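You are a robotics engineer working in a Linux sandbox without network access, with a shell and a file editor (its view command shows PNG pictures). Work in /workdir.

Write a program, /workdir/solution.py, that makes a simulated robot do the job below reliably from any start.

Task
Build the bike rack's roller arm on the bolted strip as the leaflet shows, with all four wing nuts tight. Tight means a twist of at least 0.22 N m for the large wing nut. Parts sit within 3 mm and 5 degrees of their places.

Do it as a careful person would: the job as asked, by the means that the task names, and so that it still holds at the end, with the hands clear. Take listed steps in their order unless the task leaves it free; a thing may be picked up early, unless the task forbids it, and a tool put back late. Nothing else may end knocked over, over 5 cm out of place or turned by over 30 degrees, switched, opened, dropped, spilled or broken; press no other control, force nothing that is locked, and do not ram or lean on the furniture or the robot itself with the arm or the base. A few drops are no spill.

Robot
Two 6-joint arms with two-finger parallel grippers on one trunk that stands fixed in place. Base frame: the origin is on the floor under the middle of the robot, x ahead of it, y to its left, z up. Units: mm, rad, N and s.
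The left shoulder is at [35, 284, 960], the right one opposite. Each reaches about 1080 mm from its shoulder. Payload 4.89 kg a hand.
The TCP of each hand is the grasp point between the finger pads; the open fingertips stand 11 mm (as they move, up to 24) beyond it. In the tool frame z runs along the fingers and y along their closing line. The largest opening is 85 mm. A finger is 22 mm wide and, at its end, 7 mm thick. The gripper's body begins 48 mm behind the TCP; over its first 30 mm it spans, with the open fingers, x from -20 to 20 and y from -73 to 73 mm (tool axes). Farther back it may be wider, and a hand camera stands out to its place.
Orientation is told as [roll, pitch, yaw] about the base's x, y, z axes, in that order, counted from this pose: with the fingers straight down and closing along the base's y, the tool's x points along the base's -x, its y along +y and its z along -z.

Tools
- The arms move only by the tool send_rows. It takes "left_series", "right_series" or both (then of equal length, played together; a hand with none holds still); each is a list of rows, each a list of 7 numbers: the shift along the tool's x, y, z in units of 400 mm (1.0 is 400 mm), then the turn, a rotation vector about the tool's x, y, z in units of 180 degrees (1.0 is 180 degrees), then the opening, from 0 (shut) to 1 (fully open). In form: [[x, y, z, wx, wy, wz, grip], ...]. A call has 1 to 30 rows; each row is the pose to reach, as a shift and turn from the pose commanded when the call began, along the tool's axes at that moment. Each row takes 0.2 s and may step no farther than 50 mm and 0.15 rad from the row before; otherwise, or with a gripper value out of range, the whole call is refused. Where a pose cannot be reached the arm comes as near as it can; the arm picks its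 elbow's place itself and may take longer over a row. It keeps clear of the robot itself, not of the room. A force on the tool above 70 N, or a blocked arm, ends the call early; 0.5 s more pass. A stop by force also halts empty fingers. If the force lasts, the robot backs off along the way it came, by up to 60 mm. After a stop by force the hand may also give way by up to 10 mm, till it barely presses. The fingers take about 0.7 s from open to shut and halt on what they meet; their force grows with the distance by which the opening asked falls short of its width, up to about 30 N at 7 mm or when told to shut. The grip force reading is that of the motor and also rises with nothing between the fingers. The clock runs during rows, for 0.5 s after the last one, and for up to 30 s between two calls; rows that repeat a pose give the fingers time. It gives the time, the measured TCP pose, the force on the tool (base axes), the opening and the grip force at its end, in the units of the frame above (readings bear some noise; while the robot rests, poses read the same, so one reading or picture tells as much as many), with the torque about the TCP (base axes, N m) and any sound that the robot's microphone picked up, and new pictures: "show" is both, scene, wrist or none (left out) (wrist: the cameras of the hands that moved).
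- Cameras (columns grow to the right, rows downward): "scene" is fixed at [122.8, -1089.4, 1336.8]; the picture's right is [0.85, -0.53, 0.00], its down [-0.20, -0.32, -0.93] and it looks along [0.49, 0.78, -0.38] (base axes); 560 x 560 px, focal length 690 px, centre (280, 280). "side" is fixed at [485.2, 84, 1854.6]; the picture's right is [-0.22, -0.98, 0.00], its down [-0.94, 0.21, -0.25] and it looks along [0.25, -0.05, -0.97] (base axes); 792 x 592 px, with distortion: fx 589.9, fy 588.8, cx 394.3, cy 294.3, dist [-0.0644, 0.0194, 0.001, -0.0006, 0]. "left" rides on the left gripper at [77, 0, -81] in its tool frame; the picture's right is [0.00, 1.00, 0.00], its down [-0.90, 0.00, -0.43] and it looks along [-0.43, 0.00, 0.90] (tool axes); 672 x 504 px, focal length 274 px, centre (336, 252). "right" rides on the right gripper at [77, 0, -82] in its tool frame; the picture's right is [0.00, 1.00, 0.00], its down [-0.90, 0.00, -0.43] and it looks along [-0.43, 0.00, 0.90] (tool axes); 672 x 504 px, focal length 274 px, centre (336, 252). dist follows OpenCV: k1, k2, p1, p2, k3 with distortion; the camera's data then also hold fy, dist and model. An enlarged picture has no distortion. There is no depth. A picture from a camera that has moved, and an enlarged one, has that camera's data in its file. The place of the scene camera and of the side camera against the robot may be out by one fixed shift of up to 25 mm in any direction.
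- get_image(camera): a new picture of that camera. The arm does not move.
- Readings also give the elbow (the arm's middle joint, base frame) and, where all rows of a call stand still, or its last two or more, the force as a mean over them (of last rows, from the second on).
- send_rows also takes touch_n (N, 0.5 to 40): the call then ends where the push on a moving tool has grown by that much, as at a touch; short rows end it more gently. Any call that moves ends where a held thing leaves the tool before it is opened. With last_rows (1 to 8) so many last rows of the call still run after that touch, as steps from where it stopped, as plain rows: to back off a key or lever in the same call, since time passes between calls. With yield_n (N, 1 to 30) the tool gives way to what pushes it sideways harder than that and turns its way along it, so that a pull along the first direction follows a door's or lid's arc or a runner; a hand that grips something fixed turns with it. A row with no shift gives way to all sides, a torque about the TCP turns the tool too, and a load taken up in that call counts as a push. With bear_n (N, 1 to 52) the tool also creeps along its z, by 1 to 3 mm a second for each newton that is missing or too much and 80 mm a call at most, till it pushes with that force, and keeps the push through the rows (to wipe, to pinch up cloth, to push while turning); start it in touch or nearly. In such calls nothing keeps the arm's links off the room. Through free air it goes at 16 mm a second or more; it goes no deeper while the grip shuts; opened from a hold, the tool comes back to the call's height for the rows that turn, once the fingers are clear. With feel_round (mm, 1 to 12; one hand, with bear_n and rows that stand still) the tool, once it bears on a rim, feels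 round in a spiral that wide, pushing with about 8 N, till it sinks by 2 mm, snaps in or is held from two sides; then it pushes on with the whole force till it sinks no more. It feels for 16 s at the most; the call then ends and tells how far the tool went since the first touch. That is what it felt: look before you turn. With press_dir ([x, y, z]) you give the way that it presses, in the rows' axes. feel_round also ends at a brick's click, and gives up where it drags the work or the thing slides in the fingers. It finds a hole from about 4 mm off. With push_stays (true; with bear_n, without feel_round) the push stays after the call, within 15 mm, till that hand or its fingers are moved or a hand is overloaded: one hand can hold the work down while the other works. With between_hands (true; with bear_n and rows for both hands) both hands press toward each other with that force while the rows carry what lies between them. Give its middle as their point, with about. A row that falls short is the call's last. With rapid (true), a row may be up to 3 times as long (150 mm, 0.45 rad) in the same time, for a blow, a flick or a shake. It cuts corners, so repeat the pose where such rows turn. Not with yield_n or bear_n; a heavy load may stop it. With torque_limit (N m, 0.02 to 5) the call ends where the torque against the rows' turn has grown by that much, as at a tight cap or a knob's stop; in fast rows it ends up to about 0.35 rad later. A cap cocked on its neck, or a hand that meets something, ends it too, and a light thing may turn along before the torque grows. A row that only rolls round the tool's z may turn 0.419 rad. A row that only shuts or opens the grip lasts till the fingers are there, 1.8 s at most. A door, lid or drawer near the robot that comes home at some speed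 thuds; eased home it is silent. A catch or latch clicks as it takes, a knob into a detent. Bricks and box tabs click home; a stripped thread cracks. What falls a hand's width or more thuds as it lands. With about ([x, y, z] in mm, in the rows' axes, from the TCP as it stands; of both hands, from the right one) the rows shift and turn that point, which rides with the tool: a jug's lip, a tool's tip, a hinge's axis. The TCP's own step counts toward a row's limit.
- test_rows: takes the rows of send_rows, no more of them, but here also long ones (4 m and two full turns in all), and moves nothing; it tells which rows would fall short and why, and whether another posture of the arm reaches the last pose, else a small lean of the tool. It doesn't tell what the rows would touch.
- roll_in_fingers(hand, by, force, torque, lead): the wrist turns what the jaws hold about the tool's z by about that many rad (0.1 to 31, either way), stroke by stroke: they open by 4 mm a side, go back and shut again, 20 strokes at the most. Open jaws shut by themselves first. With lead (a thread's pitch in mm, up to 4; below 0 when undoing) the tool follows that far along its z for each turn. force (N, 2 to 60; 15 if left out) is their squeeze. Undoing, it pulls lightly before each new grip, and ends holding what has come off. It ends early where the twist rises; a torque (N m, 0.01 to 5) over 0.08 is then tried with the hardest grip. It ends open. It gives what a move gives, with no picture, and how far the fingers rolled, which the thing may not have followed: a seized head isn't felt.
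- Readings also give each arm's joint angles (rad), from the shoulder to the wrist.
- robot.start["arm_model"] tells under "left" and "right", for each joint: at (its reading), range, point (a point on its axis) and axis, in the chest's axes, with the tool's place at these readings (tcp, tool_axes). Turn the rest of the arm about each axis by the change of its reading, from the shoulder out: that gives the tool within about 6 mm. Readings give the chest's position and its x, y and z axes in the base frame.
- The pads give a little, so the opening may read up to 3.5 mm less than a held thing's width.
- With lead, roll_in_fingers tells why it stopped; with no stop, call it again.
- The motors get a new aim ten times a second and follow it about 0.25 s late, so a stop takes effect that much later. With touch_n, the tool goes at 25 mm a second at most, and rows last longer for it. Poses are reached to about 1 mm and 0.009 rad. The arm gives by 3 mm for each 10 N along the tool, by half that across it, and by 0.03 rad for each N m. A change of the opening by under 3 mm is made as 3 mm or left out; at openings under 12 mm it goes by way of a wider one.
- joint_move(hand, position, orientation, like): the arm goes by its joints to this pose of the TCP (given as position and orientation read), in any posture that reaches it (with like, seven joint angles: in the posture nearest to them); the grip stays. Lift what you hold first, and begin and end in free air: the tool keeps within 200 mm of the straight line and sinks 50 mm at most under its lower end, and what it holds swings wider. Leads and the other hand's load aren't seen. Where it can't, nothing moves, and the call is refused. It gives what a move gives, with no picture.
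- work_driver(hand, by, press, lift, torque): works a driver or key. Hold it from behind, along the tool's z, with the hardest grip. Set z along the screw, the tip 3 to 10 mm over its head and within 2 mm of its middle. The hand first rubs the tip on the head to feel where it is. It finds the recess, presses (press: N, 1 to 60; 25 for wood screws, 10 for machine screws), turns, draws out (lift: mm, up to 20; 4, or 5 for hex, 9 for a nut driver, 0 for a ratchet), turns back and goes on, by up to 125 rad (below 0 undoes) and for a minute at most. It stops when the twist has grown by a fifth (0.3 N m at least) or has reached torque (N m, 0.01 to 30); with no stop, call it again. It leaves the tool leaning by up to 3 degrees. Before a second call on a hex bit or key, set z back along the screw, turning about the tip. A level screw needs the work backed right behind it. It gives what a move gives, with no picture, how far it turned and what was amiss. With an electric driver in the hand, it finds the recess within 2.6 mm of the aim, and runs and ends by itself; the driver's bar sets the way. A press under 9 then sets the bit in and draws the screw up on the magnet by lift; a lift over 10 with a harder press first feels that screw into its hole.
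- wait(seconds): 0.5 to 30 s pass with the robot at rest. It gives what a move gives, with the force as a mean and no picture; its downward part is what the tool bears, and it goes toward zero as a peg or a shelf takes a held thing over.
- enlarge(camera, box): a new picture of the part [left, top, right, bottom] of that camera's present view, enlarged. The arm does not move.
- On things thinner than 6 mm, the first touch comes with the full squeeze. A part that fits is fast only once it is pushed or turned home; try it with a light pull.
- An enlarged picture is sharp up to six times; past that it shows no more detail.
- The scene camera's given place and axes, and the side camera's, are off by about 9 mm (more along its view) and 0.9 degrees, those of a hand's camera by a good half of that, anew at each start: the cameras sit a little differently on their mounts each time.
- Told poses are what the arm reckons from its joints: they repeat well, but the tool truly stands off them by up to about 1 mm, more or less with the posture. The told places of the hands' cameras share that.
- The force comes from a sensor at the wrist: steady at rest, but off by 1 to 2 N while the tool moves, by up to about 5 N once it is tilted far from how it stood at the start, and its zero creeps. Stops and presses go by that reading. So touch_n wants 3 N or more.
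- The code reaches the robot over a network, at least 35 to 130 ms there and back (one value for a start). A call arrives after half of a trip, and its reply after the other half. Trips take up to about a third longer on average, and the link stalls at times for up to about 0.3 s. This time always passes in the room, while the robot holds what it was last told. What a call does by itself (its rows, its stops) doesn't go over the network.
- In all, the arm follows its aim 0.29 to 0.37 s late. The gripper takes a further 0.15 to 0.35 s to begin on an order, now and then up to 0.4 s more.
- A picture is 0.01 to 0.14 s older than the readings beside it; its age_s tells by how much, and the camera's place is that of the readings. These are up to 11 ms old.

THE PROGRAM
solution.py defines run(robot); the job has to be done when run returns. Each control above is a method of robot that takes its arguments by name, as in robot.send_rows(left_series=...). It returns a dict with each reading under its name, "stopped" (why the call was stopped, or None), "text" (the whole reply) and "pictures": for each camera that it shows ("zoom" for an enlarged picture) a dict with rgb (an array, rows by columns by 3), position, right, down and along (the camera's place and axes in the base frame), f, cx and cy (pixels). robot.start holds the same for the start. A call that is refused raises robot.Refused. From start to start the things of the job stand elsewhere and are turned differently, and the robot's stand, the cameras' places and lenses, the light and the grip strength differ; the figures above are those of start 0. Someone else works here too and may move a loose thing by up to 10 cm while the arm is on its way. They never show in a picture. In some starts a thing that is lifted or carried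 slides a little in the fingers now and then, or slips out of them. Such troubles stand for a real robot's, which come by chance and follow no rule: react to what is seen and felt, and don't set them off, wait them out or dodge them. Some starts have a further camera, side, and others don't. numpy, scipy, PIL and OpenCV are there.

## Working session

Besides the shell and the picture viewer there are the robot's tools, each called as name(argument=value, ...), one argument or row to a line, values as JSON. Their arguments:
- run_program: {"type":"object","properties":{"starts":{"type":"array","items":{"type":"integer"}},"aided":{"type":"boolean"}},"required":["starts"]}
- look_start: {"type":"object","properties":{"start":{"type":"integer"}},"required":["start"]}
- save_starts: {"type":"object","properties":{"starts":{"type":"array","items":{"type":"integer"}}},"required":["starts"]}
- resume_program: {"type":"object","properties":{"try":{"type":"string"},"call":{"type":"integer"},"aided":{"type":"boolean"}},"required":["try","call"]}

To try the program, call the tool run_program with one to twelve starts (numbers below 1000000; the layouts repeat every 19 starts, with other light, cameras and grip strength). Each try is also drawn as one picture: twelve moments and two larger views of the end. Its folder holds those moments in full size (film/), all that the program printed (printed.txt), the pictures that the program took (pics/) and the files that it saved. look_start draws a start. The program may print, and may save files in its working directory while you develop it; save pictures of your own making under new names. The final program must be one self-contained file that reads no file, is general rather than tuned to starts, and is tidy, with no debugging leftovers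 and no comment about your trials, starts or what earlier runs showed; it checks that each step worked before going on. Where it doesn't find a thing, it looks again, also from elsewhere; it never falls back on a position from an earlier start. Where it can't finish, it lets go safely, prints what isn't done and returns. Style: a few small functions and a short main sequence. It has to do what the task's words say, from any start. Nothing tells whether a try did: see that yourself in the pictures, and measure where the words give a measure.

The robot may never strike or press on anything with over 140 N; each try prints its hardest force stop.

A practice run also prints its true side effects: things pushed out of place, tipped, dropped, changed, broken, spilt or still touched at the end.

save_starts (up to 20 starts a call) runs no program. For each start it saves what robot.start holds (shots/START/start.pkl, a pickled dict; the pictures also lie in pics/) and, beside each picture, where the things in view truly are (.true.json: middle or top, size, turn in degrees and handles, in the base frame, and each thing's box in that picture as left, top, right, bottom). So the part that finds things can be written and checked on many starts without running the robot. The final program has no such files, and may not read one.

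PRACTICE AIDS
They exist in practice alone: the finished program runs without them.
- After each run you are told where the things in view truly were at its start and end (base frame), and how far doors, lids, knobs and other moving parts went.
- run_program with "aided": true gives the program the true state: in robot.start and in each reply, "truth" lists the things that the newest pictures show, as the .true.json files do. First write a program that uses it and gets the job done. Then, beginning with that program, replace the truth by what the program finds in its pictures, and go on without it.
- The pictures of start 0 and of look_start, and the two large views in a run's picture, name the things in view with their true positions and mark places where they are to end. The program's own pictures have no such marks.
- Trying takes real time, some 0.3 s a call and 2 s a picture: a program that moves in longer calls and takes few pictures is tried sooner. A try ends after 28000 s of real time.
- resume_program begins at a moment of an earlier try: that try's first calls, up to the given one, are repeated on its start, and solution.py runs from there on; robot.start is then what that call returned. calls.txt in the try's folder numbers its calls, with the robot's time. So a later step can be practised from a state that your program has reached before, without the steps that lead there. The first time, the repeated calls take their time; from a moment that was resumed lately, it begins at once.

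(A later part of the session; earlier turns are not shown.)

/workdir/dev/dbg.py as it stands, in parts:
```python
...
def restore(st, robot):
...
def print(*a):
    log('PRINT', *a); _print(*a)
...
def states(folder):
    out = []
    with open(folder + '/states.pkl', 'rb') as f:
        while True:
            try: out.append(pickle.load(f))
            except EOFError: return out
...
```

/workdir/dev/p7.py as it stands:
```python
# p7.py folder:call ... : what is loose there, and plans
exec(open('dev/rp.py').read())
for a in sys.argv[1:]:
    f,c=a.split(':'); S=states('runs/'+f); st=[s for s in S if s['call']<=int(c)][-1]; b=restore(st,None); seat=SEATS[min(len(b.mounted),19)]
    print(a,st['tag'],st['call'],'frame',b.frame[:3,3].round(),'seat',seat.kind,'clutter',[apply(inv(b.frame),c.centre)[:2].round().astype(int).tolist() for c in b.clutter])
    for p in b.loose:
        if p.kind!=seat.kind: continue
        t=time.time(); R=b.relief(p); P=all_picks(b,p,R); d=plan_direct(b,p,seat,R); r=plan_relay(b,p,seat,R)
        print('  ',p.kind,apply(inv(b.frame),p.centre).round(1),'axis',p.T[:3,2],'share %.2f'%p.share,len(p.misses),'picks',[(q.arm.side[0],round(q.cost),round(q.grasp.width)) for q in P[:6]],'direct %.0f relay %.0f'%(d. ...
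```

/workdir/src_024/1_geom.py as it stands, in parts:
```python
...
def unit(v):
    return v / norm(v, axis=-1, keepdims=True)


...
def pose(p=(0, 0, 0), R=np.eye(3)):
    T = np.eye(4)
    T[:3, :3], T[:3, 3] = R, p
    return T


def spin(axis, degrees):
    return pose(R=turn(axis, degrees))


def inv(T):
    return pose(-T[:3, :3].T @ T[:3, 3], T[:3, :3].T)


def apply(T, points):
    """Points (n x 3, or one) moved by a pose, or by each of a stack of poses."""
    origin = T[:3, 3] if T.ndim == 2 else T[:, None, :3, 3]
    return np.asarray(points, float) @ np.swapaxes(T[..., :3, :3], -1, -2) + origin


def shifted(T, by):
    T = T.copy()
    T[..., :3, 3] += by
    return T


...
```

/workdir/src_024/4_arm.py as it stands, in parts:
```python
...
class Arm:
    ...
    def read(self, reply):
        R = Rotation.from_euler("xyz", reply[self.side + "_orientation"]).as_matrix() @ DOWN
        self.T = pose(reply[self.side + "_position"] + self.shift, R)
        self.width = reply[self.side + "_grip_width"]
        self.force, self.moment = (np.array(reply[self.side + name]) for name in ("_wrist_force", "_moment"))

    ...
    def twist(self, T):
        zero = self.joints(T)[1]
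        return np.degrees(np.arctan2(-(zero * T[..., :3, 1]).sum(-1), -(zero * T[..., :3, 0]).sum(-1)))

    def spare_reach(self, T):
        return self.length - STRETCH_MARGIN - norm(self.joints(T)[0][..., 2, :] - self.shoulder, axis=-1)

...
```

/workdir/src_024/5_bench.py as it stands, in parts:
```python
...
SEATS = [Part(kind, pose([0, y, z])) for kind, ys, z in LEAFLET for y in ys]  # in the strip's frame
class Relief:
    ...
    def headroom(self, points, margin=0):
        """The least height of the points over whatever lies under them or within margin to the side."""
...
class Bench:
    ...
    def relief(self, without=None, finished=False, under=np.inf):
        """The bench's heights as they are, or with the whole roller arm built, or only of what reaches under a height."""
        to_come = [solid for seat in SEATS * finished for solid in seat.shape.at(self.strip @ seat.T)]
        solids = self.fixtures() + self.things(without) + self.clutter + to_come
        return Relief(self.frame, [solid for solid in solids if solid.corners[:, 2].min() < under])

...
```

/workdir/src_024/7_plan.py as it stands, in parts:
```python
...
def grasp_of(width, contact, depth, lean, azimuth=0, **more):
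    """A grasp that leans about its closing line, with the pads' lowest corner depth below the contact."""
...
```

```bash
cd /workdir && cat src/6_find.py src/3_parts.py; cat dev/dbg.py
```

```text
# ---------------------------------------------------------------- finding parts

SEEN, SURE = 0.45, 0.58  # shares of a part's edges that a picture bears out
STEADY, LOOSE = [3, 3, 0.7, 1, 1, 10], [3, 3, 2, 8, 8, 10]  # slack for a part that lies flat, or anyhow
# The directions in a part that may point up when it lies on its side.
SIDES = dict(roller=[X], spacer=[X], nut=[X, turn(Z, 18.5) @ X, turn(Z, -18.5) @ X, turn(Y, 27.5) @ X])


@lru_cache(None)
def attitudes(kind, anyhow):
    """The ways a kind of part may be turned: as it rests on the flat, or anyhow."""
    step = dict(spacer=11.25, nut=15, fork=4, cover=1.5).get(kind, 360)
    spins = np.arange(0, 360 / SPINS[kind] if step < 360 else 1, step)
    if kind in BOARDS:
        return [turn(Z, a) for a in spins]
    if anyhow:
        return [turn(Z, a) @ turn(Y, tilt) @ turn(Z, b) for tilt in range(10, dict(nut=180, washer=60).get(kind, 91), 16)
                for a in np.linspace(0, 360, round(22 * np.sin(np.radians(tilt))) + 2)[1:] for b in spins]
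    return [turn(Z, a) for a in spins] + [turn(Z, a) @ swing(up, Z) for up in SIDES.get(kind, ())
                                          for a in range(0, 360 if kind == "nut" else 180, 10)]


def guesses_at(bench, kind, eye, spot, anyhow):
    """Poses in which a part resting on the bench would be seen in front of the spot."""
    shape, ground = SHAPE[kind], bench.ground(spot[2] - 10 * (kind in BOARDS))
    anchors = [(*hole, BOARD) for hole in dict(fork=HOLES[1:3], cover=HOLES).get(kind, [])] or [shape.centre]
    return [ground.rested(shape, pose(spot - R @ anchor, R), eye) for R in attitudes(kind, anyhow) for anchor in anchors]


def rests_near(part):
    """The poses in which the part could rest on the flat with about its present heading, the nearest first."""
    poses = []
    for up in [Z, *SIDES.get(part.kind, ())]:
        ups = (part.T @ symmetries(part.kind))[:, :3, :3] @ up
        poses.append(pose(part.centre, swing(ups[ups[:, 2].argmax()], Z)) @ pose(-part.centre) @ part.T)
    return sorted(poses, key=partial(angle_between, part.T))


def refit(bench, part, view, radius):
    """Fit a loose part anew within radius of where it was; gives the pose and its share."""
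    shape, view = part.shape, view.behind(bench.things(part) + bench.bolts())
    yaws = dict(spacer=(0, -12, 12), nut=(0, -12, 12), fork=(0, -4, 4), cover=(0, -1.5, 1.5)).get(part.kind, (0,))
    starts = [part.T] + [T for T in rests_near(part) if 5 < angle_between(T, part.T) < 42]
    guesses = [pose(part.centre) @ spin(Z, a) @ pose(-part.centre) @ T for a in yaws for T in starts]
    T, share = best_fit(shape, guesses, view, radius, LOOSE, 2 + len(starts), least=0.4, all_round=True)
    flat = rests_near(Part(part.kind, T))[0]
    if angle_between(flat, T) < 14:
        flat = bench.ground(apply(T, shape.points)[:, 2].min()).rested(shape, flat, view.T[:3, 3])
        flat, its_share = fit(shape, flat, view, STEADY, least=0.4, all_round=True)
        if its_share > 0.75 * share:
            return flat, its_share
    return T, share


def identify(bench, view, spot, kinds, thorough):
    """The part that is seen in front of a spot of the mat's plane, or None."""
    astray = abs(apply(inv(bench.frame), spot)[1]) > MAT_Y[1] + 55  # among things that are no part of the kit
    best, most = None, SURE + 0.1 if astray else SEEN
    for anyhow in (False, True)[:1 + (thorough and not astray)]:
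        for kind in kinds:
            if anyhow and most > SURE and kind != best.kind:
                continue
            guesses = guesses_at(bench, kind, view.T[:3, 3], spot, anyhow)
            radius, slack = dict(flange=28, roller=34, spacer=24, nut=24).get(kind, 14), LOOSE if anyhow else STEADY
            T, share = best_fit(SHAPE[kind], guesses, view, radius, slack, 4 + 8 * anyhow, least=0.8, all_round=True)
            if share - 0.05 * anyhow > most:
                best, most = Part(kind, T, share), share
    return best


class EdgeMap:
    """The edges on the bench that nothing known accounts for, seen from above."""
    XS, YS = np.arange(-228, 245, 1.0), np.arange(-640, 500, 1.0)

    def __init__(self, view, frame):
        self.frame, self.eye = frame, apply(inv(frame), view.T[:3, 3])
        top, seen = view.top_view(np.log(cv2.GaussianBlur(view.light, (0, 0), 1) + 0.004), frame, self.XS, self.YS)
        g = (cv2.Sobel(top, cv2.CV_32F, 1, 0) + 1j * cv2.Sobel(top, cv2.CV_32F, 0, 1)) / 8
        energy = (abs(g) ** 2).mean(2) + 1e-9
        self.direction = (g * g).mean(2) / energy
        self.strength = np.clip((np.sqrt(energy) - 0.1) / 0.15, 0, 1) * seen
        self.erase([CARD.at(frame)])
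        for z in (0, TABLE):
            rim = self.pixels(apply(frame, box(MAT_X, MAT_Y, (z, z)).corners))
            cv2.polylines(self.strength, [rim], True, 0, 5)

    def pixels(self, points):
        rays = apply(inv(self.frame), points) - self.eye
        flat = self.eye + rays * (self.eye[2] / np.maximum(-rays[:, 2:], 20))
        return cv2.convexHull(np.rint(flat[:, 1::-1] - [self.YS[0], self.XS[0]]).astype(np.int32))

    def erase(self, solids):
        for outline in (self.pixels(solid.corners) for solid in solids):
            cv2.fillConvexPoly(self.strength, outline, 0)
            cv2.polylines(self.strength, [outline], True, 0, 10)

    def busiest(self):
        """The spot with the most edges of all directions around it, and their amount."""
        def near(values):
            return cv2.GaussianBlur(cv2.resize(values, None, fx=1 / 3, fy=1 / 3, interpolation=cv2.INTER_AREA), (0, 0), 3.5)

        aligned = self.strength * self.direction
        amount = near(self.strength) - np.hypot(near(aligned.real.copy()), near(aligned.imag.copy()))
        i, j = np.unravel_index(amount.argmax(), amount.shape)
        return apply(self.frame, [self.XS[3 * i + 1], self.YS[3 * j + 1], 0]), amount[i, j]


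def take_stock(bench, view):
    """Bring the list of loose parts, and of other things in the way, up to date with a view."""
    for part in list(bench.loose):
        if view.behind(bench.things(part)).screened(part.points).mean() < 0.4:
            found = Part(part.kind, *refit(bench, part, view, 5))
            if found.share < SEEN:
                bench.loose.remove(part)
            elif found.share > part.share or norm(found.centre - part.centre) > 3:
                part.T, part.share = found.T, found.share
    bench.clutter = [thing for thing in bench.clutter if view.screened(thing.centre[None])[0]]
    edges, ground = EdgeMap(view, bench.frame), bench.ground()
    edges.erase(bench.fixtures() + bench.things() + view.screens)
    for _ in range(30):
        spot, amount = edges.busiest()
        if amount < 0.045:
            break
        kinds = [kind for kind in SHAPE if bench.lacks(kind)]
        uneven = ground.headroom(spot[None], 36) < ground.headroom(spot[None], -36) - 5
        part = identify(bench, view.behind(bench.things()), spot, kinds, uneven)
        unknown = prism(ring(16, 12), 0, 45).at(pose(spot))
        if part:
            part.T, part.share = refit(bench, part, view, 2)
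            bench.loose.append(part)
        else:
            bench.clutter.append(unknown)
        edges.erase(part.shape.at(part.T) if part else [unknown])


def fallen_on_bolts(bench, view, kind):
    """Parts of a kind fitted to the places where they would rest if they had fallen onto a bolt."""
    for seat in SEATS[len(bench.mounted):]:
        if seat.kind == kind:
            T = shifted(bench.strip @ seat.T, (BOLT_TOP - NUT_ENTRY - seat.T[2, 3]) * (kind == "nut") * Z)
            guesses = [T @ spin(Z, a) for a in range(0, 180 if kind == "nut" else 45 if kind == "spacer" else 1, 15)]
            yield Part(kind, *best_fit(seat.shape, guesses, view, 3, [1, 1, 0.7, 1, 1, 8], least=0.6, all_round=True))


def search_odd_places(bench, view, kind):
    """Look for a missing part on the boards, on and at the bolts and pegs, and anyhow where something unknown was seen."""
    ground, clear = bench.ground(np.inf), view.behind(bench.things())
    tops = apply(bench.frame, [(x, y, 0) for x in range(-75, 126, 25) for y in range(-400, 401, 25)])
    spots = [(spot, False) for spot in tops[ground.headroom(tops[:, None]) < 1 - BOARD]]
    spots += [(spot, True) for spot in apply(bench.frame, [(*place, 0) for place in HOLES + PEGS])]
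    spots = [(spot - ground.headroom(spot[None]) * Z, anyhow) for spot, anyhow in spots]
    spots += [(thing.corners[:12].mean(0), True) for thing in bench.clutter]
    found = [identify(bench, clear, spot, [kind], anyhow) for spot, anyhow in spots
             if not clear.screened(spot[None] + 4 * Z)[0]] + list(fallen_on_bolts(bench, clear, kind))
    known = bench.phantoms + [part.centre for part in bench.loose if part.share > SURE]
    known += [apply(bench.strip, seat.centre) for seat in bench.mounted if seat.kind == kind]
    found = [part for part in filter(None, found) if all(norm(part.centre - place) > 7 for place in known)]
    part = max(found, key=lambda part: part.share, default=None)
    if part and part.share > SURE - 0.03:
        bench.note(part)


def rough_bench(view):
    """The bench's frame from the pattern of strip, cleats and cover on the mat, and how well it matches."""
    red = np.log(view.tone[..., 0] ** 2 / view.tone[..., 1])
    x, y = np.meshgrid(np.arange(-60, 119, 3.0), np.arange(-225, 226, 3.0), indexing="ij")
    pattern = ((abs(abs(x - 50) - 50) < 20) & (abs(y) < 167)) | ((abs(x) < 32) & (abs(abs(y) - 160) < 21))
    xs, ys, matches = np.arange(-360, 420, 3.0), np.arange(-600, 600, 3.0), []
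    grain = np.random.default_rng(0).uniform(0, 0.02, (len(xs), len(ys))).astype(np.float32)
    for yaw in np.arange(-24, 25, 1.5):
        frame = pose([750, 0, BENCH_HEIGHT + 20], turn(Z, yaw))
        top, seen = view.top_view(red, frame, xs, ys)
        top = np.where(seen, top, np.median(top[seen])) + grain
        match = cv2.matchTemplate(top, pattern.astype(np.float32), cv2.TM_CCOEFF_NORMED)
        i, j = np.unravel_index(match.argmax(), match.shape)
        matches.append((frame @ pose([xs[i] - x[0, 0], ys[j] - y[0, 0], -20]), match.max()))
    return max(matches, key=lambda entry: entry[1])


def exact_bench(view, rough):
    """The bench's level frame, from the edges of the strip, its bolts and the cover."""
    shape = bolted_strip().add(rectangle(19, 166.5, (100, 0)), 12, 27).drill(4.7, 12, 27, np.add(HOLES, (100, 0)))
    guesses = [rough @ pose(z * Z, turn(Z, a)) for a in (-1.5, 0, 1.5) for z in range(-24, 25, 6)]
    T, share = best_fit(shape, guesses, view, 24, [4, 4, 8, 0.15, 0.15, 1.5], 6)
    return levelled(T), share


# ---------------------------------------------------------------- the kit

BOLT_Y = (141.5, 45.0, -45.0, -141.5)  # along the strip
BOLT_TOP, COVER_TOP, BOARD, PITCH = 119.3, 107.0, 15.0, 1.25
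NUT_ENTRY = 2.1  # how far a nut sinks over the tip of its bolt before the thread takes
HOLES = [(0, y) for y in BOLT_Y]
WING = [(7.7, 2.9), (12.9, 4.6), (19.7, 13.2), (19.7, 20.35), (15.85, 23.2), (11.6, 21.7), (6.5, 10.0)]
HALF_FORK = [(18.8, 66), (-30, 66), (-84.8, 54), (-84.8, 36), (-40, 28), (-22.4, 14)]


def disc(radius, height, hole, sides=40, bevel=0.0):
    return Shape().add(ring(radius, sides), 0, height, bevel=bevel).drill(hole, 0, height)


def wing_nut():
    shape = Shape(1.0).add(ring(8.25, 32), 0, 11.7, bevel=0.6).drill(4.2, 0, 11.7)
    for s in (1, -1):
        shape.add(WING, -2, 2, pose(R=np.c_[s * Y, Z, s * X]))
    return shape


def tyre_fork():
    half, prong = np.array(HALF_FORK), np.array([(-19, 66), *HALF_FORK[1:], (-19, 14)])
    outline = np.vstack([half, (-19.2, 0), half[::-1] * [1, -1]])
    pieces = [rectangle(19, 66), prong, prong[::-1] * [1, -1]]
    return Shape(2.5).add(outline, 0, BOARD, pieces=pieces).drill(4.7, 0, BOARD, HOLES[1:3])


def bolted_strip():
    shape = Shape(3.0).add(rectangle(19, 166.5), 0, BOARD)
    shape.edges = shape.edges[(shape.edges[:, 2] > BOARD - 1) | (abs(shape.edges[:, 1]) < 135)]
    for place in HOLES:
        shape.add(ring(4, 12, place), BOLT_TOP - 21.6, BOLT_TOP - 1.5)
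    return shape


@lru_cache(None)
def bolt_tips(ys):
    shape = Shape(1.0).drill(3, BOLT_TOP, BOLT_TOP, [(0, y) for y in ys])
    for y in ys:
        shape.add(ring(4, 24, (0, y)), BOLT_TOP - 21.6, BOLT_TOP - 1.5)
    return shape


@lru_cache(None)
def bolt_in_cover(y, washer):
    """A bolt's tip with the cover around it, and with or without its washer."""
    shape = Shape(3.0).add(rectangle(19, 166.5), COVER_TOP - BOARD, COVER_TOP)
    shape.edges = shape.edges[abs(shape.edges[:, 1] - y) < 40]
    shape.step, top = 1.0, COVER_TOP + 3 * washer
    if washer:
        shape.add(ring(11.4, 40, (0, y)), COVER_TOP, top)
    shape.drill(5.05 if washer else 4.7, top, top, [(0, y)]).drill(3, BOLT_TOP, BOLT_TOP, [(0, y)])
    return shape.add(ring(4, 24, (0, y)), top, BOLT_TOP - 1.5)


SHAPE = dict(flange=disc(24.9, 8, 4.65, bevel=0.5), roller=disc(16.95, 60, 5.6, bevel=0.1),
             spacer=disc(20.05, 31, 4.6, sides=8), washer=disc(11.4, 3, 5.05, bevel=0.1),
             cover=Shape(3.0).add(rectangle(19, 166.5), 0, BOARD).drill(4.7, 0, BOARD, HOLES),
             fork=tyre_fork(), nut=wing_nut())
STRIP, BOARDS = bolted_strip(), ("fork", "cover")
BOLTS = [prism(ring(4, 12, place), BOARD, BOLT_TOP) for place in HOLES]
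SPINS = dict(flange=24, roller=24, washer=24, spacer=8, nut=2, cover=2, fork=1)  # like poses about the hole

# The leaflet's steps: the part, the places along the strip, the height of the seat.
# The inner nuts come first, because the cover rests on the spacers.
OUTER, INNER = BOLT_Y[::3], BOLT_Y[1:3]
LEAFLET = [("flange", OUTER, 15), ("roller", OUTER, 23), ("flange", OUTER, 83), ("spacer", INNER, 15),
           ("fork", [0], 46), ("spacer", INNER, 61), ("cover", [0], 92), ("washer", BOLT_Y, 107),
           ("nut", INNER + OUTER, 110)]

# The mat and what is fixed to it, about the middle of the strip.
BENCH_HEIGHT = 750.0  # a first guess for the search
MAT_X, MAT_Y, TABLE, LEAFLET_FOOT, WALL = (-185, 135), (-460, 460), -12.0, 140, 260
DOOR = (150, 540)  # beyond this corner the door's handle stands out
CARD = prism([(LEAFLET_FOOT - 2, TABLE), (WALL, TABLE), (WALL, 290), (244, 290)], -228, 228).at(spin(X, 90))  # the leaflet
PEGS = [(0, -235 - 55 * k) for k in range(4)]
RESTS = [("cover", (100, 0, 12)), ("fork", (104, 330, 12))] + [("washer", (*peg, 12)) for peg in PEGS]
FIXTURES = ([box((-32, 32), (s * 135, s * 179), (0, 12)) for s in (1, -1)]
            + [box((73, 127), (s * 81, s * 99), (0, 12)) for s in (1, -1)]
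            + [box((17, 124), (330 + s * 36, 330 + s * 54), (0, 12)) for s in (1, -1)]
            + [prism(ring(r, 12, peg), 0, top) for peg in PEGS for r, top in ((9, 12), (2.7, 20))])


@lru_cache(None)
def symmetries(kind):
    """The moves of a part that leave it looking the same."""
    height = 2 * SHAPE[kind].centre[2]
    flips = [np.eye(4)] + [pose(height * Z, turn(X, 180))] * (kind != "nut")
    return np.array([flip @ spin(Z, 360 * k / SPINS[kind]) for flip in flips for k in range(SPINS[kind])])




# ================= development logging (not part of the final program)
import pickle, time, traceback, os
np.set_printoptions(precision=1, suppress=True, linewidth=250)
class Spy:
    def __init__(s, robot, n=0):
        s._r, s.n, s.clock, s.start, s.Refused, s.last = robot, n, 0, robot.start, robot.Refused, robot.start
    def __getattr__(s, name):
        f = getattr(s._r, name)
        def call(**kw):
            try: r = f(**kw)
            except Exception as e:
                log('REFUSED', name, str(e)[:300]); raise
            if s.clock > CAP: raise KeyboardInterrupt('time cap')
            s.n += 1; s.clock = r.get('clock', s.clock); s.last = r
            t = r.get('text', '')
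            for line in t.split('\n'):
                if 'sound' in line.lower() or 'heard' in line.lower() or 'thud' in line or 'crack' in line: log('SOUND', line[:200])
            return r
        return call
SPY = None; BENCH = None; CAP = 2600
def log(*a):
    with open('log.txt', 'a') as f: f.write(f'{SPY.n:4d} {SPY.clock:6.1f} ' + ' '.join(f'{x:.2f}' if isinstance(x, (float, np.floating)) else str(x) for x in a) + '\n')
def state(b):
    return dict(call=SPY.n, frame=b.frame, strip=b.strip, loose=[(p.kind, p.T, p.share, p.moves, p.misses) for p in b.loose], mounted=len(b.mounted), phantoms=b.phantoms, screwed=[(a.side, T) for a, T in b.screwed],
                clutter=[(c.corners, c.normals) for c in b.clutter],
                arms=[{k: v for k, v in vars(a).items() if k not in ('robot', 'lens', 'load', 'grasp')} |
                      dict(_lens=(a.lens.f, a.lens.centre, a.lens.size), _load=a.load and a.load.kind,
                           _grasp=a.grasp and (a.grasp.T, a.grasp.contact, a.grasp.width)) for a in b.arms])
def restore(st, robot):
    arms = []
    for d in st['arms']:
        a = Arm.__new__(Arm); vars(a).update(d); a.robot = robot; f, c, size = d['_lens']
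        a.lens = View(dict(rgb=np.zeros((size[1], size[0], 3), np.uint8), f=f, cx=c[0] + .5, cy=c[1] + .5), a.told_eye)
        a.load = d['_load'] and Part(d['_load'], np.eye(4)); a.grasp = d['_grasp'] and Grasp(*d['_grasp']); arms.append(a)
    b = Bench(st['frame'], arms); b.strip = st['strip']; b.loose = [Part(*p[:4], p[4] or []) for p in st['loose']]; b.screwed = [(arms[s == 'right'], T) for s, T in st.get('screwed', [])]; b.mounted = SEATS[:st['mounted']]; b.phantoms = list(st.get('phantoms', []))
    b.clutter = [Solid(*c) for c in st['clutter']]
    return b
def dump(tag, b, **more):
    with open('states.pkl', 'ab') as f: pickle.dump(dict(state(b), tag=tag, **more), f)
def wrap(name):
    def deco(w):
        f = globals()[name]; globals()[name] = lambda *a, **k: w(f, *a, **k)
    return deco
def wrapm(name):
    def deco(w):
        f = getattr(Arm, name); setattr(Arm, name, lambda *a, **k: w(f, *a, **k))
    return deco
def dpose(A, B, c):
    return f'd{apply(B, c) - apply(A, c)} a{np.degrees(rotvec(B[:3, :3] @ A[:3, :3].T))}'
LAST = {}
@wrapm('view')
def _(f, arm, picture):
    v = f(arm, picture); LAST['view'] = v; return v
@wrap('best_fit')
def _(f, *a, **k):
    r = f(*a, **k); LAST['fit'] = r; return r
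@wrap('fit')
def _(f, *a, **k):
    r = f(*a, **k); LAST.setdefault('fits', []).append(r); return r
@wrapm('send')
def _(f, arm, rows, **k):
    r = f(arm, rows, **k)
    if r and 'touch_n' not in k and 'torque_limit' not in k: log('STOP', r[:200], arm.force)
    return r
@wrapm('feel')
def _(f, arm, *legs, **k):
    r = f(arm, *legs, **k); log('   feel', 'touch' if r else 'free', 'left', (arm.T - legs[-1][0])[:3, 3], 'F', arm.force, '' if not r or 'as much as was asked' in r else r[:150]); return r
@wrapm('settle')
def _(f, arm, T, within):
    n = SPY.n; f(arm, T, within); log('   settle', SPY.n - n, (arm.T - T)[:3, 3], angle_between(arm.T, T))
@wrap('take_stock')
def _(f, b, view):
    dump('stock', b, view=view.T); t = time.process_time(); f(b, view)
    log('stock %.1fs' % (time.process_time() - t), 'lacks', [k for k in SHAPE if b.lacks(k)], 'clutter', len(b.clutter), ' '.join(f'{p.kind[:2]}{p.share:.2f}' + (f'/{tilt_of(p.T):.0f}' if 3 < tilt_of(p.T) < 87 else '') for p in b.loose))
@wrap('search_odd_places')
def _(f, b, view, kind):
    dump('odd', b, view=view.T); t, old = time.process_time(), list(b.loose); f(b, view, kind)
    log('odd %.1fs' % (time.process_time() - t), kind, *['%.2f %s t%.0f' % (p.share, apply(inv(b.frame), p.centre).round(), tilt_of(p.T)) for p in b.loose if p not in old])
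@wrap('locate')
def _(f, b, arm, part, radius, *a):
    T = part.T
    try: f(b, arm, part, radius, *a)
    finally:
        log('  locate', part.kind, radius, part.share, dpose(T, part.T, part.shape.centre), 'at', apply(inv(b.frame), part.centre), 'r%.0f e%.0f' % tuple(np.degrees(np.arcsin(part.T[2, 1:3].clip(-1, 1)))))
        dump('locate', b, view=LAST['view'].T, index=b.loose.index(part), before=T, radius=radius, side=arm.side)
@wrap('check_hold')
def _(f, b, arm, view):
    H = arm.held; LAST['fits'] = []; r = f(b, arm, view)
    log('  hold', r, 'tight', LAST['fits'][0][1], 'broad', LAST['fit'][1], dpose(H, arm.held, arm.load.shape.centre), 'w', arm.width)
    dump('hold', b, view=view.T, before=H, side=arm.side); return r
@wrap('find_bolts')
def _(f, b, arm, seat, view):
    S = b.strip; r = f(b, arm, seat, view)
    log('  bolts', LAST['fit'][1], dpose(S, b.strip, [0, seat.T[1, 3], BOLT_TOP]), 'total', dpose(b.frame, b.strip, [0, seat.T[1, 3], BOLT_TOP]))
    dump('bolts', b, view=view.T, before=S, side=arm.side); return r
@wrap('seen_on_bolt')
def _(f, b, arm, seat, gaps):
    r = f(b, arm, seat, gaps); T, s = LAST['fit']
    log('  seated', r, s, dpose(b.strip @ seat.T, T, seat.shape.centre)); dump('seated', b, view=LAST['view'].T, found=T, side=arm.side); return r
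@wrap('pick')
def _(f, b, plan):
    k = plan.part.kind
    log('pick', k, plan.arm.side, 'cost %.0f tilt %.0f twist %.0f open %.0f' % (plan.cost, tilt_of(plan.tool), plan.arm.twist(plan.tool), plan.opening), 'grasp', grasps(k).index(plan.grasp) if plan.grasp in grasps(k) else 'pinch%.0f%s' % (plan.grasp.width, 'L' * int(plan.grasp.lands)), 'relay' if plan.goals is not None else '')
    r = f(b, plan); log('  picked', r, 'w', plan.arm.width, 'of', plan.grasp.width); return r
@wrapm('grip')
def _(f, arm, opening):
    f(arm, opening)
    if opening == 0: log('   shut', arm.width, 'F', arm.force)
@wrap('shove')
def _(f, b, plan):
    log('PRINT SHOVE', plan.part.kind, apply(inv(b.frame), plan.part.centre).round(), (plan.goals - plan.tool)[:2, 3].round(), plan.arm.side, 'tilt %.0f' % tilt_of(plan.tool)); f(b, plan)
@wrap('fell_into_place')
def _(f, b, seat):
    r = f(b, seat)
    if r: log('PRINT FELL INTO PLACE')
    return r
@wrap('set_down')
def _(f, b, arm, *a):
    log('set_down'); f(b, arm, *a)
@wrap('fill')
def _(f, b, seat):
    global BENCH; BENCH = b
    log('=== seat', SEATS.index(seat), seat.kind, seat.T[1:3, 3], 'cpu %.0f' % time.process_time(), time.strftime('%H:%M:%S')); dump('fill', b); f(b, seat)
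_print = print
def print(*a):
    log('PRINT', *a); _print(*a)
_run = run
def run(robot):
    global SPY; SPY = Spy(robot); log('cwd', os.getcwd(), time.strftime('%H:%M:%S'))
    try: _run(SPY)
    except (Exception, KeyboardInterrupt):
        log(traceback.format_exc()); _print('CRASH')
    log('END')
def states(folder):
    out = []
    with open(folder + '/states.pkl', 'rb') as f:
        while True:
            try: out.append(pickle.load(f))
            except EOFError: return out
@wrap('roll')
def _(f, arm, degrees, step, **k):
    r = f(arm, degrees, step, **k); log('   roll %.0f' % degrees, 'STOPPED' if r else '-', 'tw %.1f' % arm.twist(arm.T), apply(inv(BENCH.strip), arm.T[:3, 3]), 'F', arm.force, 'M', arm.moment[2], 'w', arm.width); return r
@wrap('tighten')
def _(f, arm, zero):
    t, n = arm.twist(arm.T), SPY.n; r = f(arm, zero); log('  tighten', r, 'by %.1f' % (t - arm.twist(arm.T)), 'calls', SPY.n - n, 'M', arm.moment[2], 'zero', zero); return r
@wrap('try_nut')
def _(f, b, arm, tool):
    log('=== seat 20 try', apply(inv(b.strip), tool[:3, 3])); dump('try', b); return f(b, arm, tool)
@wrap('start_thread')
def _(f, b, arm, seat):
    try: f(b, arm, seat)
    finally: log('  started', 'held', arm.held[:3, 3], 'tilt', tilt_of(arm.held))
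```

```bash
cd /workdir && export OMP_NUM_THREADS=1; python3 dev/sum.py runs/024_start105 runs/024_start113 runs/024_start109 runs/024_start108; python3 dev/p7.py 024_start105:228; grep -n "pick cover\|pick fork" runs/0{18,21,24}*/log.txt | sed 's/\s\+/ /g' | cut -c1-150
```

```text
runs/024_start105 * * 
0fl@14/20 Lflt0 l.69 l.19 <flange gone.#20> * Lflt0 l.80 l.79 w-1.3 h.78 b.83 T49.4 s.82 
1fl@42/105 Lflt30 l.78 l.79 w-0.8 h.95 b.90 s.90 
2ro@58/140 Lrot0 l.62 l.62 w+0.3 h.73 b.68 s.67 
3ro@76/177 Rrot1 l.71 l.66 w+0.3 h.62 b.84 s.71 
4fl@95/222 Lflt2 l.67 l.74 w-0.1 h.81 b.76 s.84 
5fl@112/258 Lflt28 l.89 l.89 w-1.3 h.93 b.83 s.84 
6sp@128/292 Rspt15 l.84 l.80 w-0.3 h.75 b.75 s.85 
7sp@147/343 Rspt0 l.86 l.87 w-0.3 h.84 b.80 s.83 
8fo@164/382 Lfot7 l.80 l.77 w+0.0 h.77 b.67 s.56 
9sp@181/423 Rspt15 l.84 l.80 w-0.3 h.76 b.74 s.88 
10sp@198/463 Rspt15 l.83 l.81 w-0.3 h.80 b.73 s.83 
11co@210/490 <no cover can be taken.#210> * <no cover can be taken.#216> * <no cover can be taken.#221> * <no cover can be taken.#226> <Not done: no cover could be put on. St#226> END
runs/024_start113 * * 
0fl@14/17 Lflt0 l.76 l.81 w-1.5 h.84 b.81 s.81 
1fl@31/71 Rflt10 l.72 replan Rflt15 l.75 l.70 w+0.0 h.83 b.81 T50.8 T50.8 T50.9 T50.7 T50.8 T51.1 T50.9 T51.1 T50.9 s.85 
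2ro@63/143 Rrot1 l.75 l.72 w-0.5 h.63 b.79 s.75 
3ro@80/173 Rrot1 l.73 l.71 w-0.1 h.65 b.78 T2.7 s.65 
4fl@97/202 Lflt1 l.69 l.75 w-1.5 h.82 b.86 T14. s.85 
5fl@115/238 Lflt29 l.83 l.77 w-0.4 h.96 b.81 s.90 
6sp@132/271 Rspt0 l.83 l.82 w-0.1 h.83 b.78 s.73 
7sp@150/311 Rspt0 l.76 l.84 w-0.1 h.85 b.82 s.74 
8fo@166/340 Lfot0 l.77 l.80 w+0.2 h.76 b.68 s.76 
9sp@182/377 Rspt0 l.84 l.83 w-0.1 h.81 b.75 s.83 
10sp@199/415 Rspt2 l.83 l.81 w+0.2 h.88 b.85 s.87 
11co@214/443 Rcot4 l.96 w+0.4 h.83 b.63 s.93 
12wa@228/470 Rwat0 l.75 l.81 w-1.2 h.78 b.75 s.80 
13wa@244/498 Rwat0 l.67 l.81 w-0.1 h.76 b.83 s.77 
14wa@260/524 Rwat0 l.73 l.82 w-0.1 h.77 b.81 T9.1 s.78 
15wa@277/552 Rwat0 l.83 l.79 w-0.4 h.77 b.78 s.75 
16nu@293/577 Rnut0R40 l.72r-19e-0 replan Rnut0R40 l.74r-18e-0 replan Rnut0R40 l.71r-18e-0 replan Rnut14R40L l.76r-18e1 l.75 T2.9 w+0.3 h.54 T5.2 l.73r-1e89 Rnut1 l.70r1e89 l.69 w+0.2 h.75 b.79 stop [T 58.3deg M0.74] 
17nu@373/760 Rnut15R40L l.70r-17e0 l.77 T2.6 w+0.3 h.49! h.64 l.72r-0e90 Rnut0 l.67r1e89 l.68 w+0.2 h.74 b.84 stop [T 63.7deg M0.87] 
18nu@447/922 Rnut14R40L l.71r-17e0 l.72 T2.9 w+0.3 h.51 T2.3 l.72r-0e90 Rnut0 l.70r1e89 l.65 w+0.2 h.72 b.83 stop [T 68.4deg M0.75] 
19nu@518/1087 Rnut18R40L l.73r-17e-1 replan Rnut13R40L l.71r-17e1 l.75 T2.7 w+0.3 h.59 T3.2 l.71r-0e90 Rnut0 l.67r1e89 l.73 w+0.2 h.73 b.83 T2.2 stop [T 60.3deg M0.73] 
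20tr@594/1260 [T 3.6deg M0.76] 
20tr@600/1271 [T 2.2deg M0.85] 
20tr@606/1280 [T 2.9deg M1.06] 
20tr@612/1291 [T 4.7deg M0.84] <The roller arm is built and its wing n#618> END
runs/024_start109 * * 
0fl@14/18 Lflt1 l.57 l.65 w-0.4 h.80 b.77 s.76 
1fl@31/85 Rflt2 l.67 l.77 w-0.4 h.78 b.84 s.80 
2ro@49/126 Rrot0 l.66 l.66 w+0.2 h.61 b.84 s.70 
3ro@65/160 Rrot1 l.73 l.71 w-1.2 h.63 b.72 s.63 
4fl@82/190 Lflt2 l.57 l.60 w-1.7 h.82 b.80 s.82 
5fl@98/225 Rflt10 l.72 l.74 w-0.7 h.83 b.86 s.90 
6sp@118/270 Rspt0 l.82 l.81 w-0.3 h.81 b.78 s.79 
7sp@134/302 Rspt0 l.78 l.84 w-0.3 h.80 b.83 s.83 
8fo@150/336 Lfot24 l.82 l.74 w+0.5 h.75 b.60 s.54 
9sp@166/373 Rspt0 l.83 l.76 w-0.3 h.80 b.81 s.84 
10sp@183/412 Rspt12 l.78 l.78 w+1.1 h.78 b.83 T58. T35.7 T35.7 T35.7 T35.4 s.95 
11co@204/458 Rcot4 l.97 w+0.4 h.75 b.51 T2.6 s.85 
12wa@219/490 Rwat1 l.75 l.79 w-0.5 h.73 b.74 s.78 
13wa@235/519 Rwat0 l.71 l.79 w+0.1 h.76 b.85 s.81 
14wa@251/547 Rwat0 l.73 l.79 w+0.1 h.77 b.88 s.81 
15wa@268/576 Rwat0 l.89 l.77 w-1.2 h.78 b.83 s.78 
16nu@284/604 Rnut13R40L l.75r-18e-0 l.76 T2.3 w+0.7 h.62 T5. l.72r-0e90 Rnut0 l.70r1e89 l.73 w+0.2 h.80 b.74 T1.4 stop [T 57.5deg M0.77] 
17nu@351/765 Rnut14R40L l.71r-18e-0 l.75 T2. w+0.3 h.62 T4.7 l.71r-0e90 Rnut0 l.70r1e89 l.74 w+0.2 h.80 b.85 stop [T 52.8deg M0.73] 
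18nu@421/933 Lnut14R40L l.69r-19e0 l.74 w+0.3 h.70 T4.4 l.72r0e89 Lnut1 l.71r-1e89 l.80 w+0.2 h.75 b.85 stop [T 63.5deg M0.74] 
19nu@498/1111 Rnut13R40L l.74r-18e-1 l.74 w+0.3 h.54 l.69r-1e89 Rnut1 l.68r0e89 l.70 w+0.2 h.76 b.67 stop [T 58.9deg M0.78] 
20tr@574/1290 [T 4.3deg M0.74] 
20tr@580/1301 [T 4.1deg M0.77] 
20tr@586/1311 [T 1.0deg M1.10] 
20tr@594/1333 [T 4.2deg M0.76] <The roller arm is built and its wing n#602> END
runs/024_start108 * * 
0fl@14/18 Lflt0 l.78 l.81 w-0.9 h.77 b.87 s.85 
1fl@31/83 Lflt1 l.69 l.78 w-0.9 h.85 b.88 s.84 
2ro@47/115 Rrot9 l.69 replan Lrot1 l.62 l.71 w-0.5 h.64 b.78 s.70 
3ro@72/177 Lrot0 l.69 l.63 w+0.2 h.69 b.72 s.66 
4fl@89/209 Lflt2 l.70 l.80 w-1.2 h.84 b.87 s.85 
5fl@104/238 Rflt21 l.86 l.78 w-0.3 h.86 b.88 s.90 
6sp@120/276 Rspt1 l.89 l.85 w-0.3 h.82 b.89 s.83 
7sp@136/306 Rspt2 l.87 l.12 <spacer gone.#141> * Rspt0 l.87 l.86 w-0.3 h.81 b.83 s.79 
8fo@162/354 Lfot0 l.81 l.78 w+0.0 h.72 b.74 s.59 
9sp@178/393 Rspt0 l.87 l.87 w-0.3 h.82 b.89 s.83 
10sp@194/430 Rspt0 l.89 l.88 w-0.3 h.82 b.82 s.84 
11co@209/460 Lcot4 l.96 w+0.3 h.87 b.77 s.91 
12wa@224/494 Rwat0 l.79 l.84 w-0.1 h.79 b.85 s.85 
13wa@241/530 Rwat0 l.81 l.84 w-1.1 h.77 b.85 s.85 
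14wa@257/559 Rwat0 l.75 l.83 w-0.1 h.78 b.83 s.86 
15wa@273/588 Rwat0 l.88 l.80 w-1.1 h.80 b.87 s.87 
16nu@286/612 Rnut0R40 l.78r-17e-0 replan Rnut0R40 l.77r17e-0 replan Rnut13R40L l.78r-18e-1 l.76 T2.5 w+0.2 h.63 T5. l.76r-0e90 Rnut0 l.74r1e89 l.70 w+0.2 h.74 b.67 stop [T 59.8deg M0.77] 
17nu@363/803 Rnut13R40L l.77r17e-0 l.75 T2.4 w+0.2 h.64 T4.6 l.75r-1e89 Rnut1 l.73r1e89 l.69 w+0.2 h.76 b.71 stop [T 59.7deg M0.72] 
18nu@435/979 Rnut15R40L l.72r-18e-0 replan Rnut14R40L l.77r-18e-0 l.77 T2.5 w+0.2 <nut left fingers.#446> * Lnut0R40 l.75r18e0 replan Lnut14R40L l.74r18e0 l.74 T2.6 w+0.2 h.66 T3.7 l.78r0e90 Lnut0 l.75r-1e89 l.81 w+0.2 h.76 b.77 T2.4 stop [T 59.7deg M0.72] 
19nu@526/1209 Lnut50R l.75r-0e-55 l.87 w-0.5 h.66 T7.1 l.83r-19e-1 Rnut15R40L l.76r-18e0 l.75 T2.5 w+0.2 h.59 T5.2 l.76r-0e90 Rnut0 l.75r1e89 l.72 w+0.2 <nut left fingers.#569> * Lnut1 l.75r-1e89 l.81 w+0.2 h.79 b.78 stop [T 55.2deg M0.76] 
20tr@632/1451 [T 3.3deg M0.71] 
20tr@640/1474 [T 4.5deg M0.74] 
20tr@646/1484 [T 1.7deg M0.99] 
20tr@653/1504 [T 3.5deg M0.83] <The roller arm is built and its wing n#659> END
024_start105:228 stock 226 frame [870. -14. 751.] seat cover clutter [[130, -639], [160, -594], [55, -564], [25, -594], [-113, -534], [127, -576], [82, -549], [-77, -546], [-14, -558], [-71, 60]]
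   cover [100.8   0.6  17.9] axis [-0.01 -0.01  1.  ] share 0.91 0 picks [] direct inf relay inf 3.2s
runs/018_start10/log.txt:115: 162 379.5 pick fork left cost 26 tilt 8 twist 86 open 54 grasp 4 
runs/018_start10/log.txt:154: 211 487.8 pick cover right cost 146 tilt 42 twist -99 open 44 grasp 20 
runs/018_start13/log.txt:114: 157 336.1 pick fork left cost 8 tilt 0 twist -92 open 54 grasp 1 
runs/018_start13/log.txt:153: 204 441.4 pick cover left cost 14 tilt 4 twist -68 open 52 grasp 1 
runs/018_start14/log.txt:115: 163 334.1 pick fork left cost 40 tilt 24 twist 91 open 54 grasp 12 
runs/018_start14/log.txt:157: 213 445.6 pick cover right cost 15 tilt 4 twist 82 open 52 grasp 0 
runs/018_start17/log.txt:114: 158 334.4 pick fork left cost 39 tilt 24 twist 91 open 54 grasp 12 
runs/018_start17/log.txt:153: 203 436.3 pick cover right cost 15 tilt 3 twist 82 open 52 grasp 0 
runs/018_start5/log.txt:131: 180 401.1 pick fork left cost 8 tilt 0 twist -88 open 54 grasp 1 
runs/018_start5/log.txt:170: 227 504.0 pick cover right cost 18 tilt 8 twist 71 open 52 grasp 4 
runs/021_start104/log.txt:109: 143 292.5 pick fork left cost 7 tilt 0 twist -85 open 54 grasp 1 
runs/021_start104/log.txt:148: 190 404.2 pick cover right cost 15 tilt 4 twist 78 open 52 grasp 0 
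runs/021_start5136/log.txt:181: 249 556.7 pick fork left cost 8 tilt 0 twist -88 open 54 grasp 1 
runs/021_start5136/log.txt:231: 308 681.9 pick cover left cost 13 tilt 3 twist -65 open 52 grasp 1 
runs/021_start5138/log.txt:244: 311 610.0 pick fork left cost 8 tilt 0 twist -95 open 54 grasp 1 
runs/021_start5138/log.txt:293: 370 738.2 pick cover left cost 28 tilt 7 twist -76 open 52 grasp 0 
runs/021_start5141/log.txt:221: 305 630.2 pick fork left cost 8 tilt 0 twist -92 open 54 grasp 1 
runs/021_start5141/log.txt:260: 352 728.9 pick cover right cost 55 tilt 19 twist 72 open 48 grasp 8 
runs/021_start5142/log.txt:166: 221 494.7 pick fork left cost 8 tilt 0 twist -88 open 54 grasp 1 
runs/021_start5142/log.txt:218: 283 629.7 pick cover right cost 15 tilt 4 twist 75 open 52 grasp 0 
runs/021_start5145/log.txt:236: 322 668.7 pick fork left cost 8 tilt 0 twist -92 open 54 grasp 1 
runs/021_start5145/log.txt:286: 381 791.2 pick cover left cost 18 tilt 8 twist -67 open 52 grasp 4 
runs/021_start5146/log.txt:172: 220 459.8 pick fork left cost 27 tilt 16 twist 90 open 54 grasp 8 
runs/021_start5146/log.txt:224: 293 608.1 pick cover right cost 15 tilt 4 twist 79 open 52 grasp 0 
runs/021_start95/log.txt:114: 147 347.1 pick fork left cost 8 tilt 0 twist -92 open 54 grasp 1 
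runs/021_start95/log.txt:153: 195 458.8 pick cover right cost 32 tilt 11 twist 73 open 52 grasp 0 
runs/021_start96/log.txt:110: 148 330.6 pick fork left cost 18 tilt 8 twist 96 open 54 grasp 4 
runs/021_start96/log.txt:149: 195 434.8 pick cover right cost 15 tilt 4 twist 81 open 52 grasp 0 
runs/021_start97/log.txt:151: 199 423.9 pick fork left cost 7 tilt 0 twist -81 open 54 grasp 1 
runs/021_start97/log.txt:190: 247 526.9 pick cover right cost 15 tilt 4 twist 81 open 52 grasp 0 
runs/021_start98/log.txt:120: 158 336.7 pick fork left cost 8 tilt 0 twist -88 open 54 grasp 1 
runs/021_start98/log.txt:159: 206 442.0 pick cover left cost 14 tilt 4 twist -66 open 52 grasp 1 
runs/021_start99/log.txt:124: 163 371.4 pick fork left cost 8 tilt 0 twist -92 open 54 grasp 1 
runs/021_start99/log.txt:163: 211 481.4 pick cover right cost 31 tilt 16 twist -104 open 52 grasp 9 
runs/024_start105/log.txt:116: 164 381.9 pick fork left cost 27 tilt 7 twist 86 open 54 grasp 4 
runs/024_start108/log.txt:118: 162 353.6 pick fork left cost 8 tilt 0 twist -92 open 54 grasp 1 
runs/024_start108/log.txt:157: 209 459.9 pick cover left cost 14 tilt 4 twist -68 open 52 grasp 1 
runs/024_start109/log.txt:109: 150 335.6 pick fork left cost 40 tilt 24 twist 91 open 54 grasp 12 
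runs/024_start109/log.txt:153: 204 457.9 pick cover right cost 15 tilt 4 twist 82 open 52 grasp 0 
runs/024_start113/log.txt:122: 166 339.9 pick fork left cost 7 tilt 0 twist -85 open 54 grasp 1 
runs/024_start113/log.txt:161: 214 442.9 pick cover right cost 15 tilt 4 twist 78 open 52 grasp 0 
runs/024_start5016/log.txt:109: 149 339.3 pick fork left cost 8 tilt 0 twist -92 open 54 grasp 1 
runs/024_start5017/log.txt:174: 235 491.0 pick fork left cost 18 tilt 8 twist 96 open 54 grasp 4 
runs/024_start5017/log.txt:235: 311 650.1 pick cover right cost 15 tilt 4 twist 82 open 52 grasp 0 
runs/024_start5019/log.txt:148: 192 425.5 pick fork left cost 8 tilt 0 twist -88 open 54 grasp 1 
runs/024_start5019/log.txt:202: 262 573.1 pick cover left cost 6 tilt 0 twist -62 open 52 grasp 1 
runs/024_start5020/log.txt:254: 352 766.3 pick fork left cost 8 tilt 0 twist -92 open 54 grasp 1 
runs/024_start5020/log.txt:265: 370 802.9 pick fork left cost 12 tilt 1 twist -91 open 54 grasp 5 
runs/024_start5021/log.txt:131: 179 386.1 pick fork left cost 8 tilt 0 twist -88 open 54 grasp 1 
runs/024_start5023/log.txt:141: 194 438.4 pick fork left cost 8 tilt 1 twist -92 open 54 grasp 1 
runs/024_start5023/log.txt:191: 255 571.5 pick cover right cost 32 tilt 11 twist 73 open 52 grasp 0 
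runs/024_start5025/log.txt:133: 174 366.1 pick fork left cost 7 tilt 0 twist -85 open 54 grasp 1 
runs/024_start5025/log.txt:172: 223 480.4 pick cover right cost 15 tilt 4 twist 78 open 52 grasp 0 
runs/024_start5033/log.txt:120: 154 332.2 pick fork left cost 39 tilt 24 twist 91 open 54 grasp 12 
```

```bash
cd /workdir && export OMP_NUM_THREADS=1; cat > dev/c1.py <<'E'
exec(open('dev/rp.py').read())
f=sys.argv[1]; S=[s for s in states('runs/'+f) if s['tag']=='fill']; b=restore(S[11],None); seat=SEATS[11]
p=[q for q in b.loose if q.kind=='cover'][0]; R=b.relief(p)
print(b.frame[:3,3], apply(inv(b.frame),p.centre), [a.shoulder for a in b.arms], b.arms[0].length)
for off in (0,-25,-50,-120,25,50,120):
  rows=[]
  for arm in b.arms:
    for lean in (0,8,16,24,32,42,50,58,-8,-16,-24,-32,-42,-50,-58):
      for az in (90,-90):
        g=grasp_of(38,(0,off,7.5),12,lean,az)
        for a in (0,3,6,10,14,-3,-6,-10,-14):
            across=unit(np.cross(g.T[:3,1],Z)); T=p.T@pose(g.contact)@spin(across,a)@pose(-g.contact)@g.T
            sp=min(arm.spare_reach(T),arm.spare_reach(shifted(T,20*Z)))
            if sp<-3: continue
            hr=[arm.headroom(R,T,38+pl,38,m) for pl,m in ((14,6),(10,2),(6,0))]
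            if max(hr)>-3: rows.append((arm.side[0],lean,az,a,round(sp,1),round(float(arm.twist(T))),np.round(hr,1).tolist()))
  print('off',off,len(rows))
  for r in sorted(rows,key=lambda r:-(min(r[4],10)+3*sum(h>0 for h in r[6])))[:6]: print('   ',r)
E
python3 dev/c1.py 024_start105
```

```text
[870.13 -13.94 751.45] [100.84   0.57  17.86] [array([ 60. , 419.9, 960.1]), array([  60. , -420.1,  960.1])] 817.0977971804814
off 0 5
    ('r', 42, -90, 6, np.float64(-0.6), -98, [-24.6, -13.9, 2.9])
    ('r', -42, 90, -6, np.float64(-0.6), 82, [-24.6, -13.9, 2.9])
    ('l', 58, 90, -10, np.float64(2.1), 99, [-33.2, -8.8, -2.2])
    ('r', 50, -90, 6, np.float64(1.6), -97, [-26.7, -14.5, -1.8])
    ('r', -50, 90, -6, np.float64(1.6), 83, [-26.7, -14.5, -1.8])
off -25 6
    ('r', 42, -90, 10, np.float64(17.2), -96, [-26.2, -13.8, 1.0])
    ('r', -42, 90, -10, np.float64(17.2), 84, [-26.2, -13.8, 1.0])
    ('r', 42, -90, 6, np.float64(5.9), -96, [-8.1, 2.7, 2.7])
    ('r', -42, 90, -6, np.float64(5.9), 84, [-8.1, 2.7, 2.7])
    ('r', 32, -90, 6, np.float64(-0.4), -98, [-12.2, -3.6, 2.7])
    ('r', -32, 90, -6, np.float64(-0.4), 82, [-12.2, -3.6, 2.7])
off -50 8
    ('r', 24, -90, 10, np.float64(13.9), -98, [-22.3, 0.8, 0.8])
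    ('r', -24, 90, -10, np.float64(13.9), 82, [-22.3, 0.8, 0.8])
    ('r', 24, -90, 14, np.float64(27.9), -98, [-27.7, -13.6, -0.9])
    ('r', -24, 90, -14, np.float64(27.9), 82, [-27.7, -13.6, -0.9])
    ('r', 32, -90, 6, np.float64(6.1), -96, [-16.6, -1.5, 2.5])
    ('r', -32, 90, -6, np.float64(6.1), 84, [-16.6, -1.5, 2.5])
off -120 15
    ('r', 50, -90, 10, np.float64(33.9), -85, [-30.0, 0.3, 0.2])
    ('r', -50, 90, -10, np.float64(33.9), 95, [-30.0, 0.3, 0.2])
    ('r', 42, -90, 6, np.float64(23.8), -88, [-26.2, -8.4, 2.0])
    ('r', -42, 90, -6, np.float64(23.8), 92, [-26.2, -8.4, 2.0])
    ('r', 32, -90, 3, np.float64(9.5), -91, [-9.7, -3.6, 0.7])
    ('r', -32, 90, -3, np.float64(9.5), 89, [-9.7, -3.6, 0.7])
off 25 4
    ('l', 42, 90, -10, np.float64(11.1), 99, [-25.3, -11.9, 1.5])
    ('l', -42, -90, 10, np.float64(11.1), -81, [-25.3, -11.9, 1.5])
    ('l', 42, 90, -6, np.float64(0.1), 99, [-6.3, 3.2, 3.2])
    ('l', -42, -90, 6, np.float64(0.1), -81, [-6.3, 3.2, 3.2])
off 50 6
    ('l', 24, 90, -10, np.float64(6.2), 100, [-21.4, 1.7, 1.7])
    ('l', -24, -90, 10, np.float64(6.2), -80, [-21.4, 1.7, 1.7])
    ('l', 24, 90, -14, np.float64(20.0), 100, [-26.8, -12.5, 0.0])
    ('l', -24, -90, 14, np.float64(20.0), -80, [-26.8, -12.5, 0.0])
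    ('l', 32, 90, -6, np.float64(0.0), 99, [-14.8, 0.4, 0.4])
    ('l', -32, -90, 6, np.float64(0.0), -81, [-14.8, 0.4, 0.4])
off 120 18
    ('l', 50, 90, -6, np.float64(23.0), 89, [-22.5, 0.3, 3.9])
    ('l', 50, 90, -10, np.float64(33.2), 89, [-33.5, 2.2, 2.2])
    ('l', 50, 90, -14, np.float64(42.7), 88, [-51.1, 0.2, 0.3])
    ('l', 58, 90, -14, np.float64(37.3), 85, [-1.4, 0.1, 0.2])
    ('l', -50, -90, 6, np.float64(23.0), -91, [-22.5, 0.3, 3.9])
    ('l', -50, -90, 10, np.float64(33.2), -91, [-33.5, 2.2, 2.2])
```

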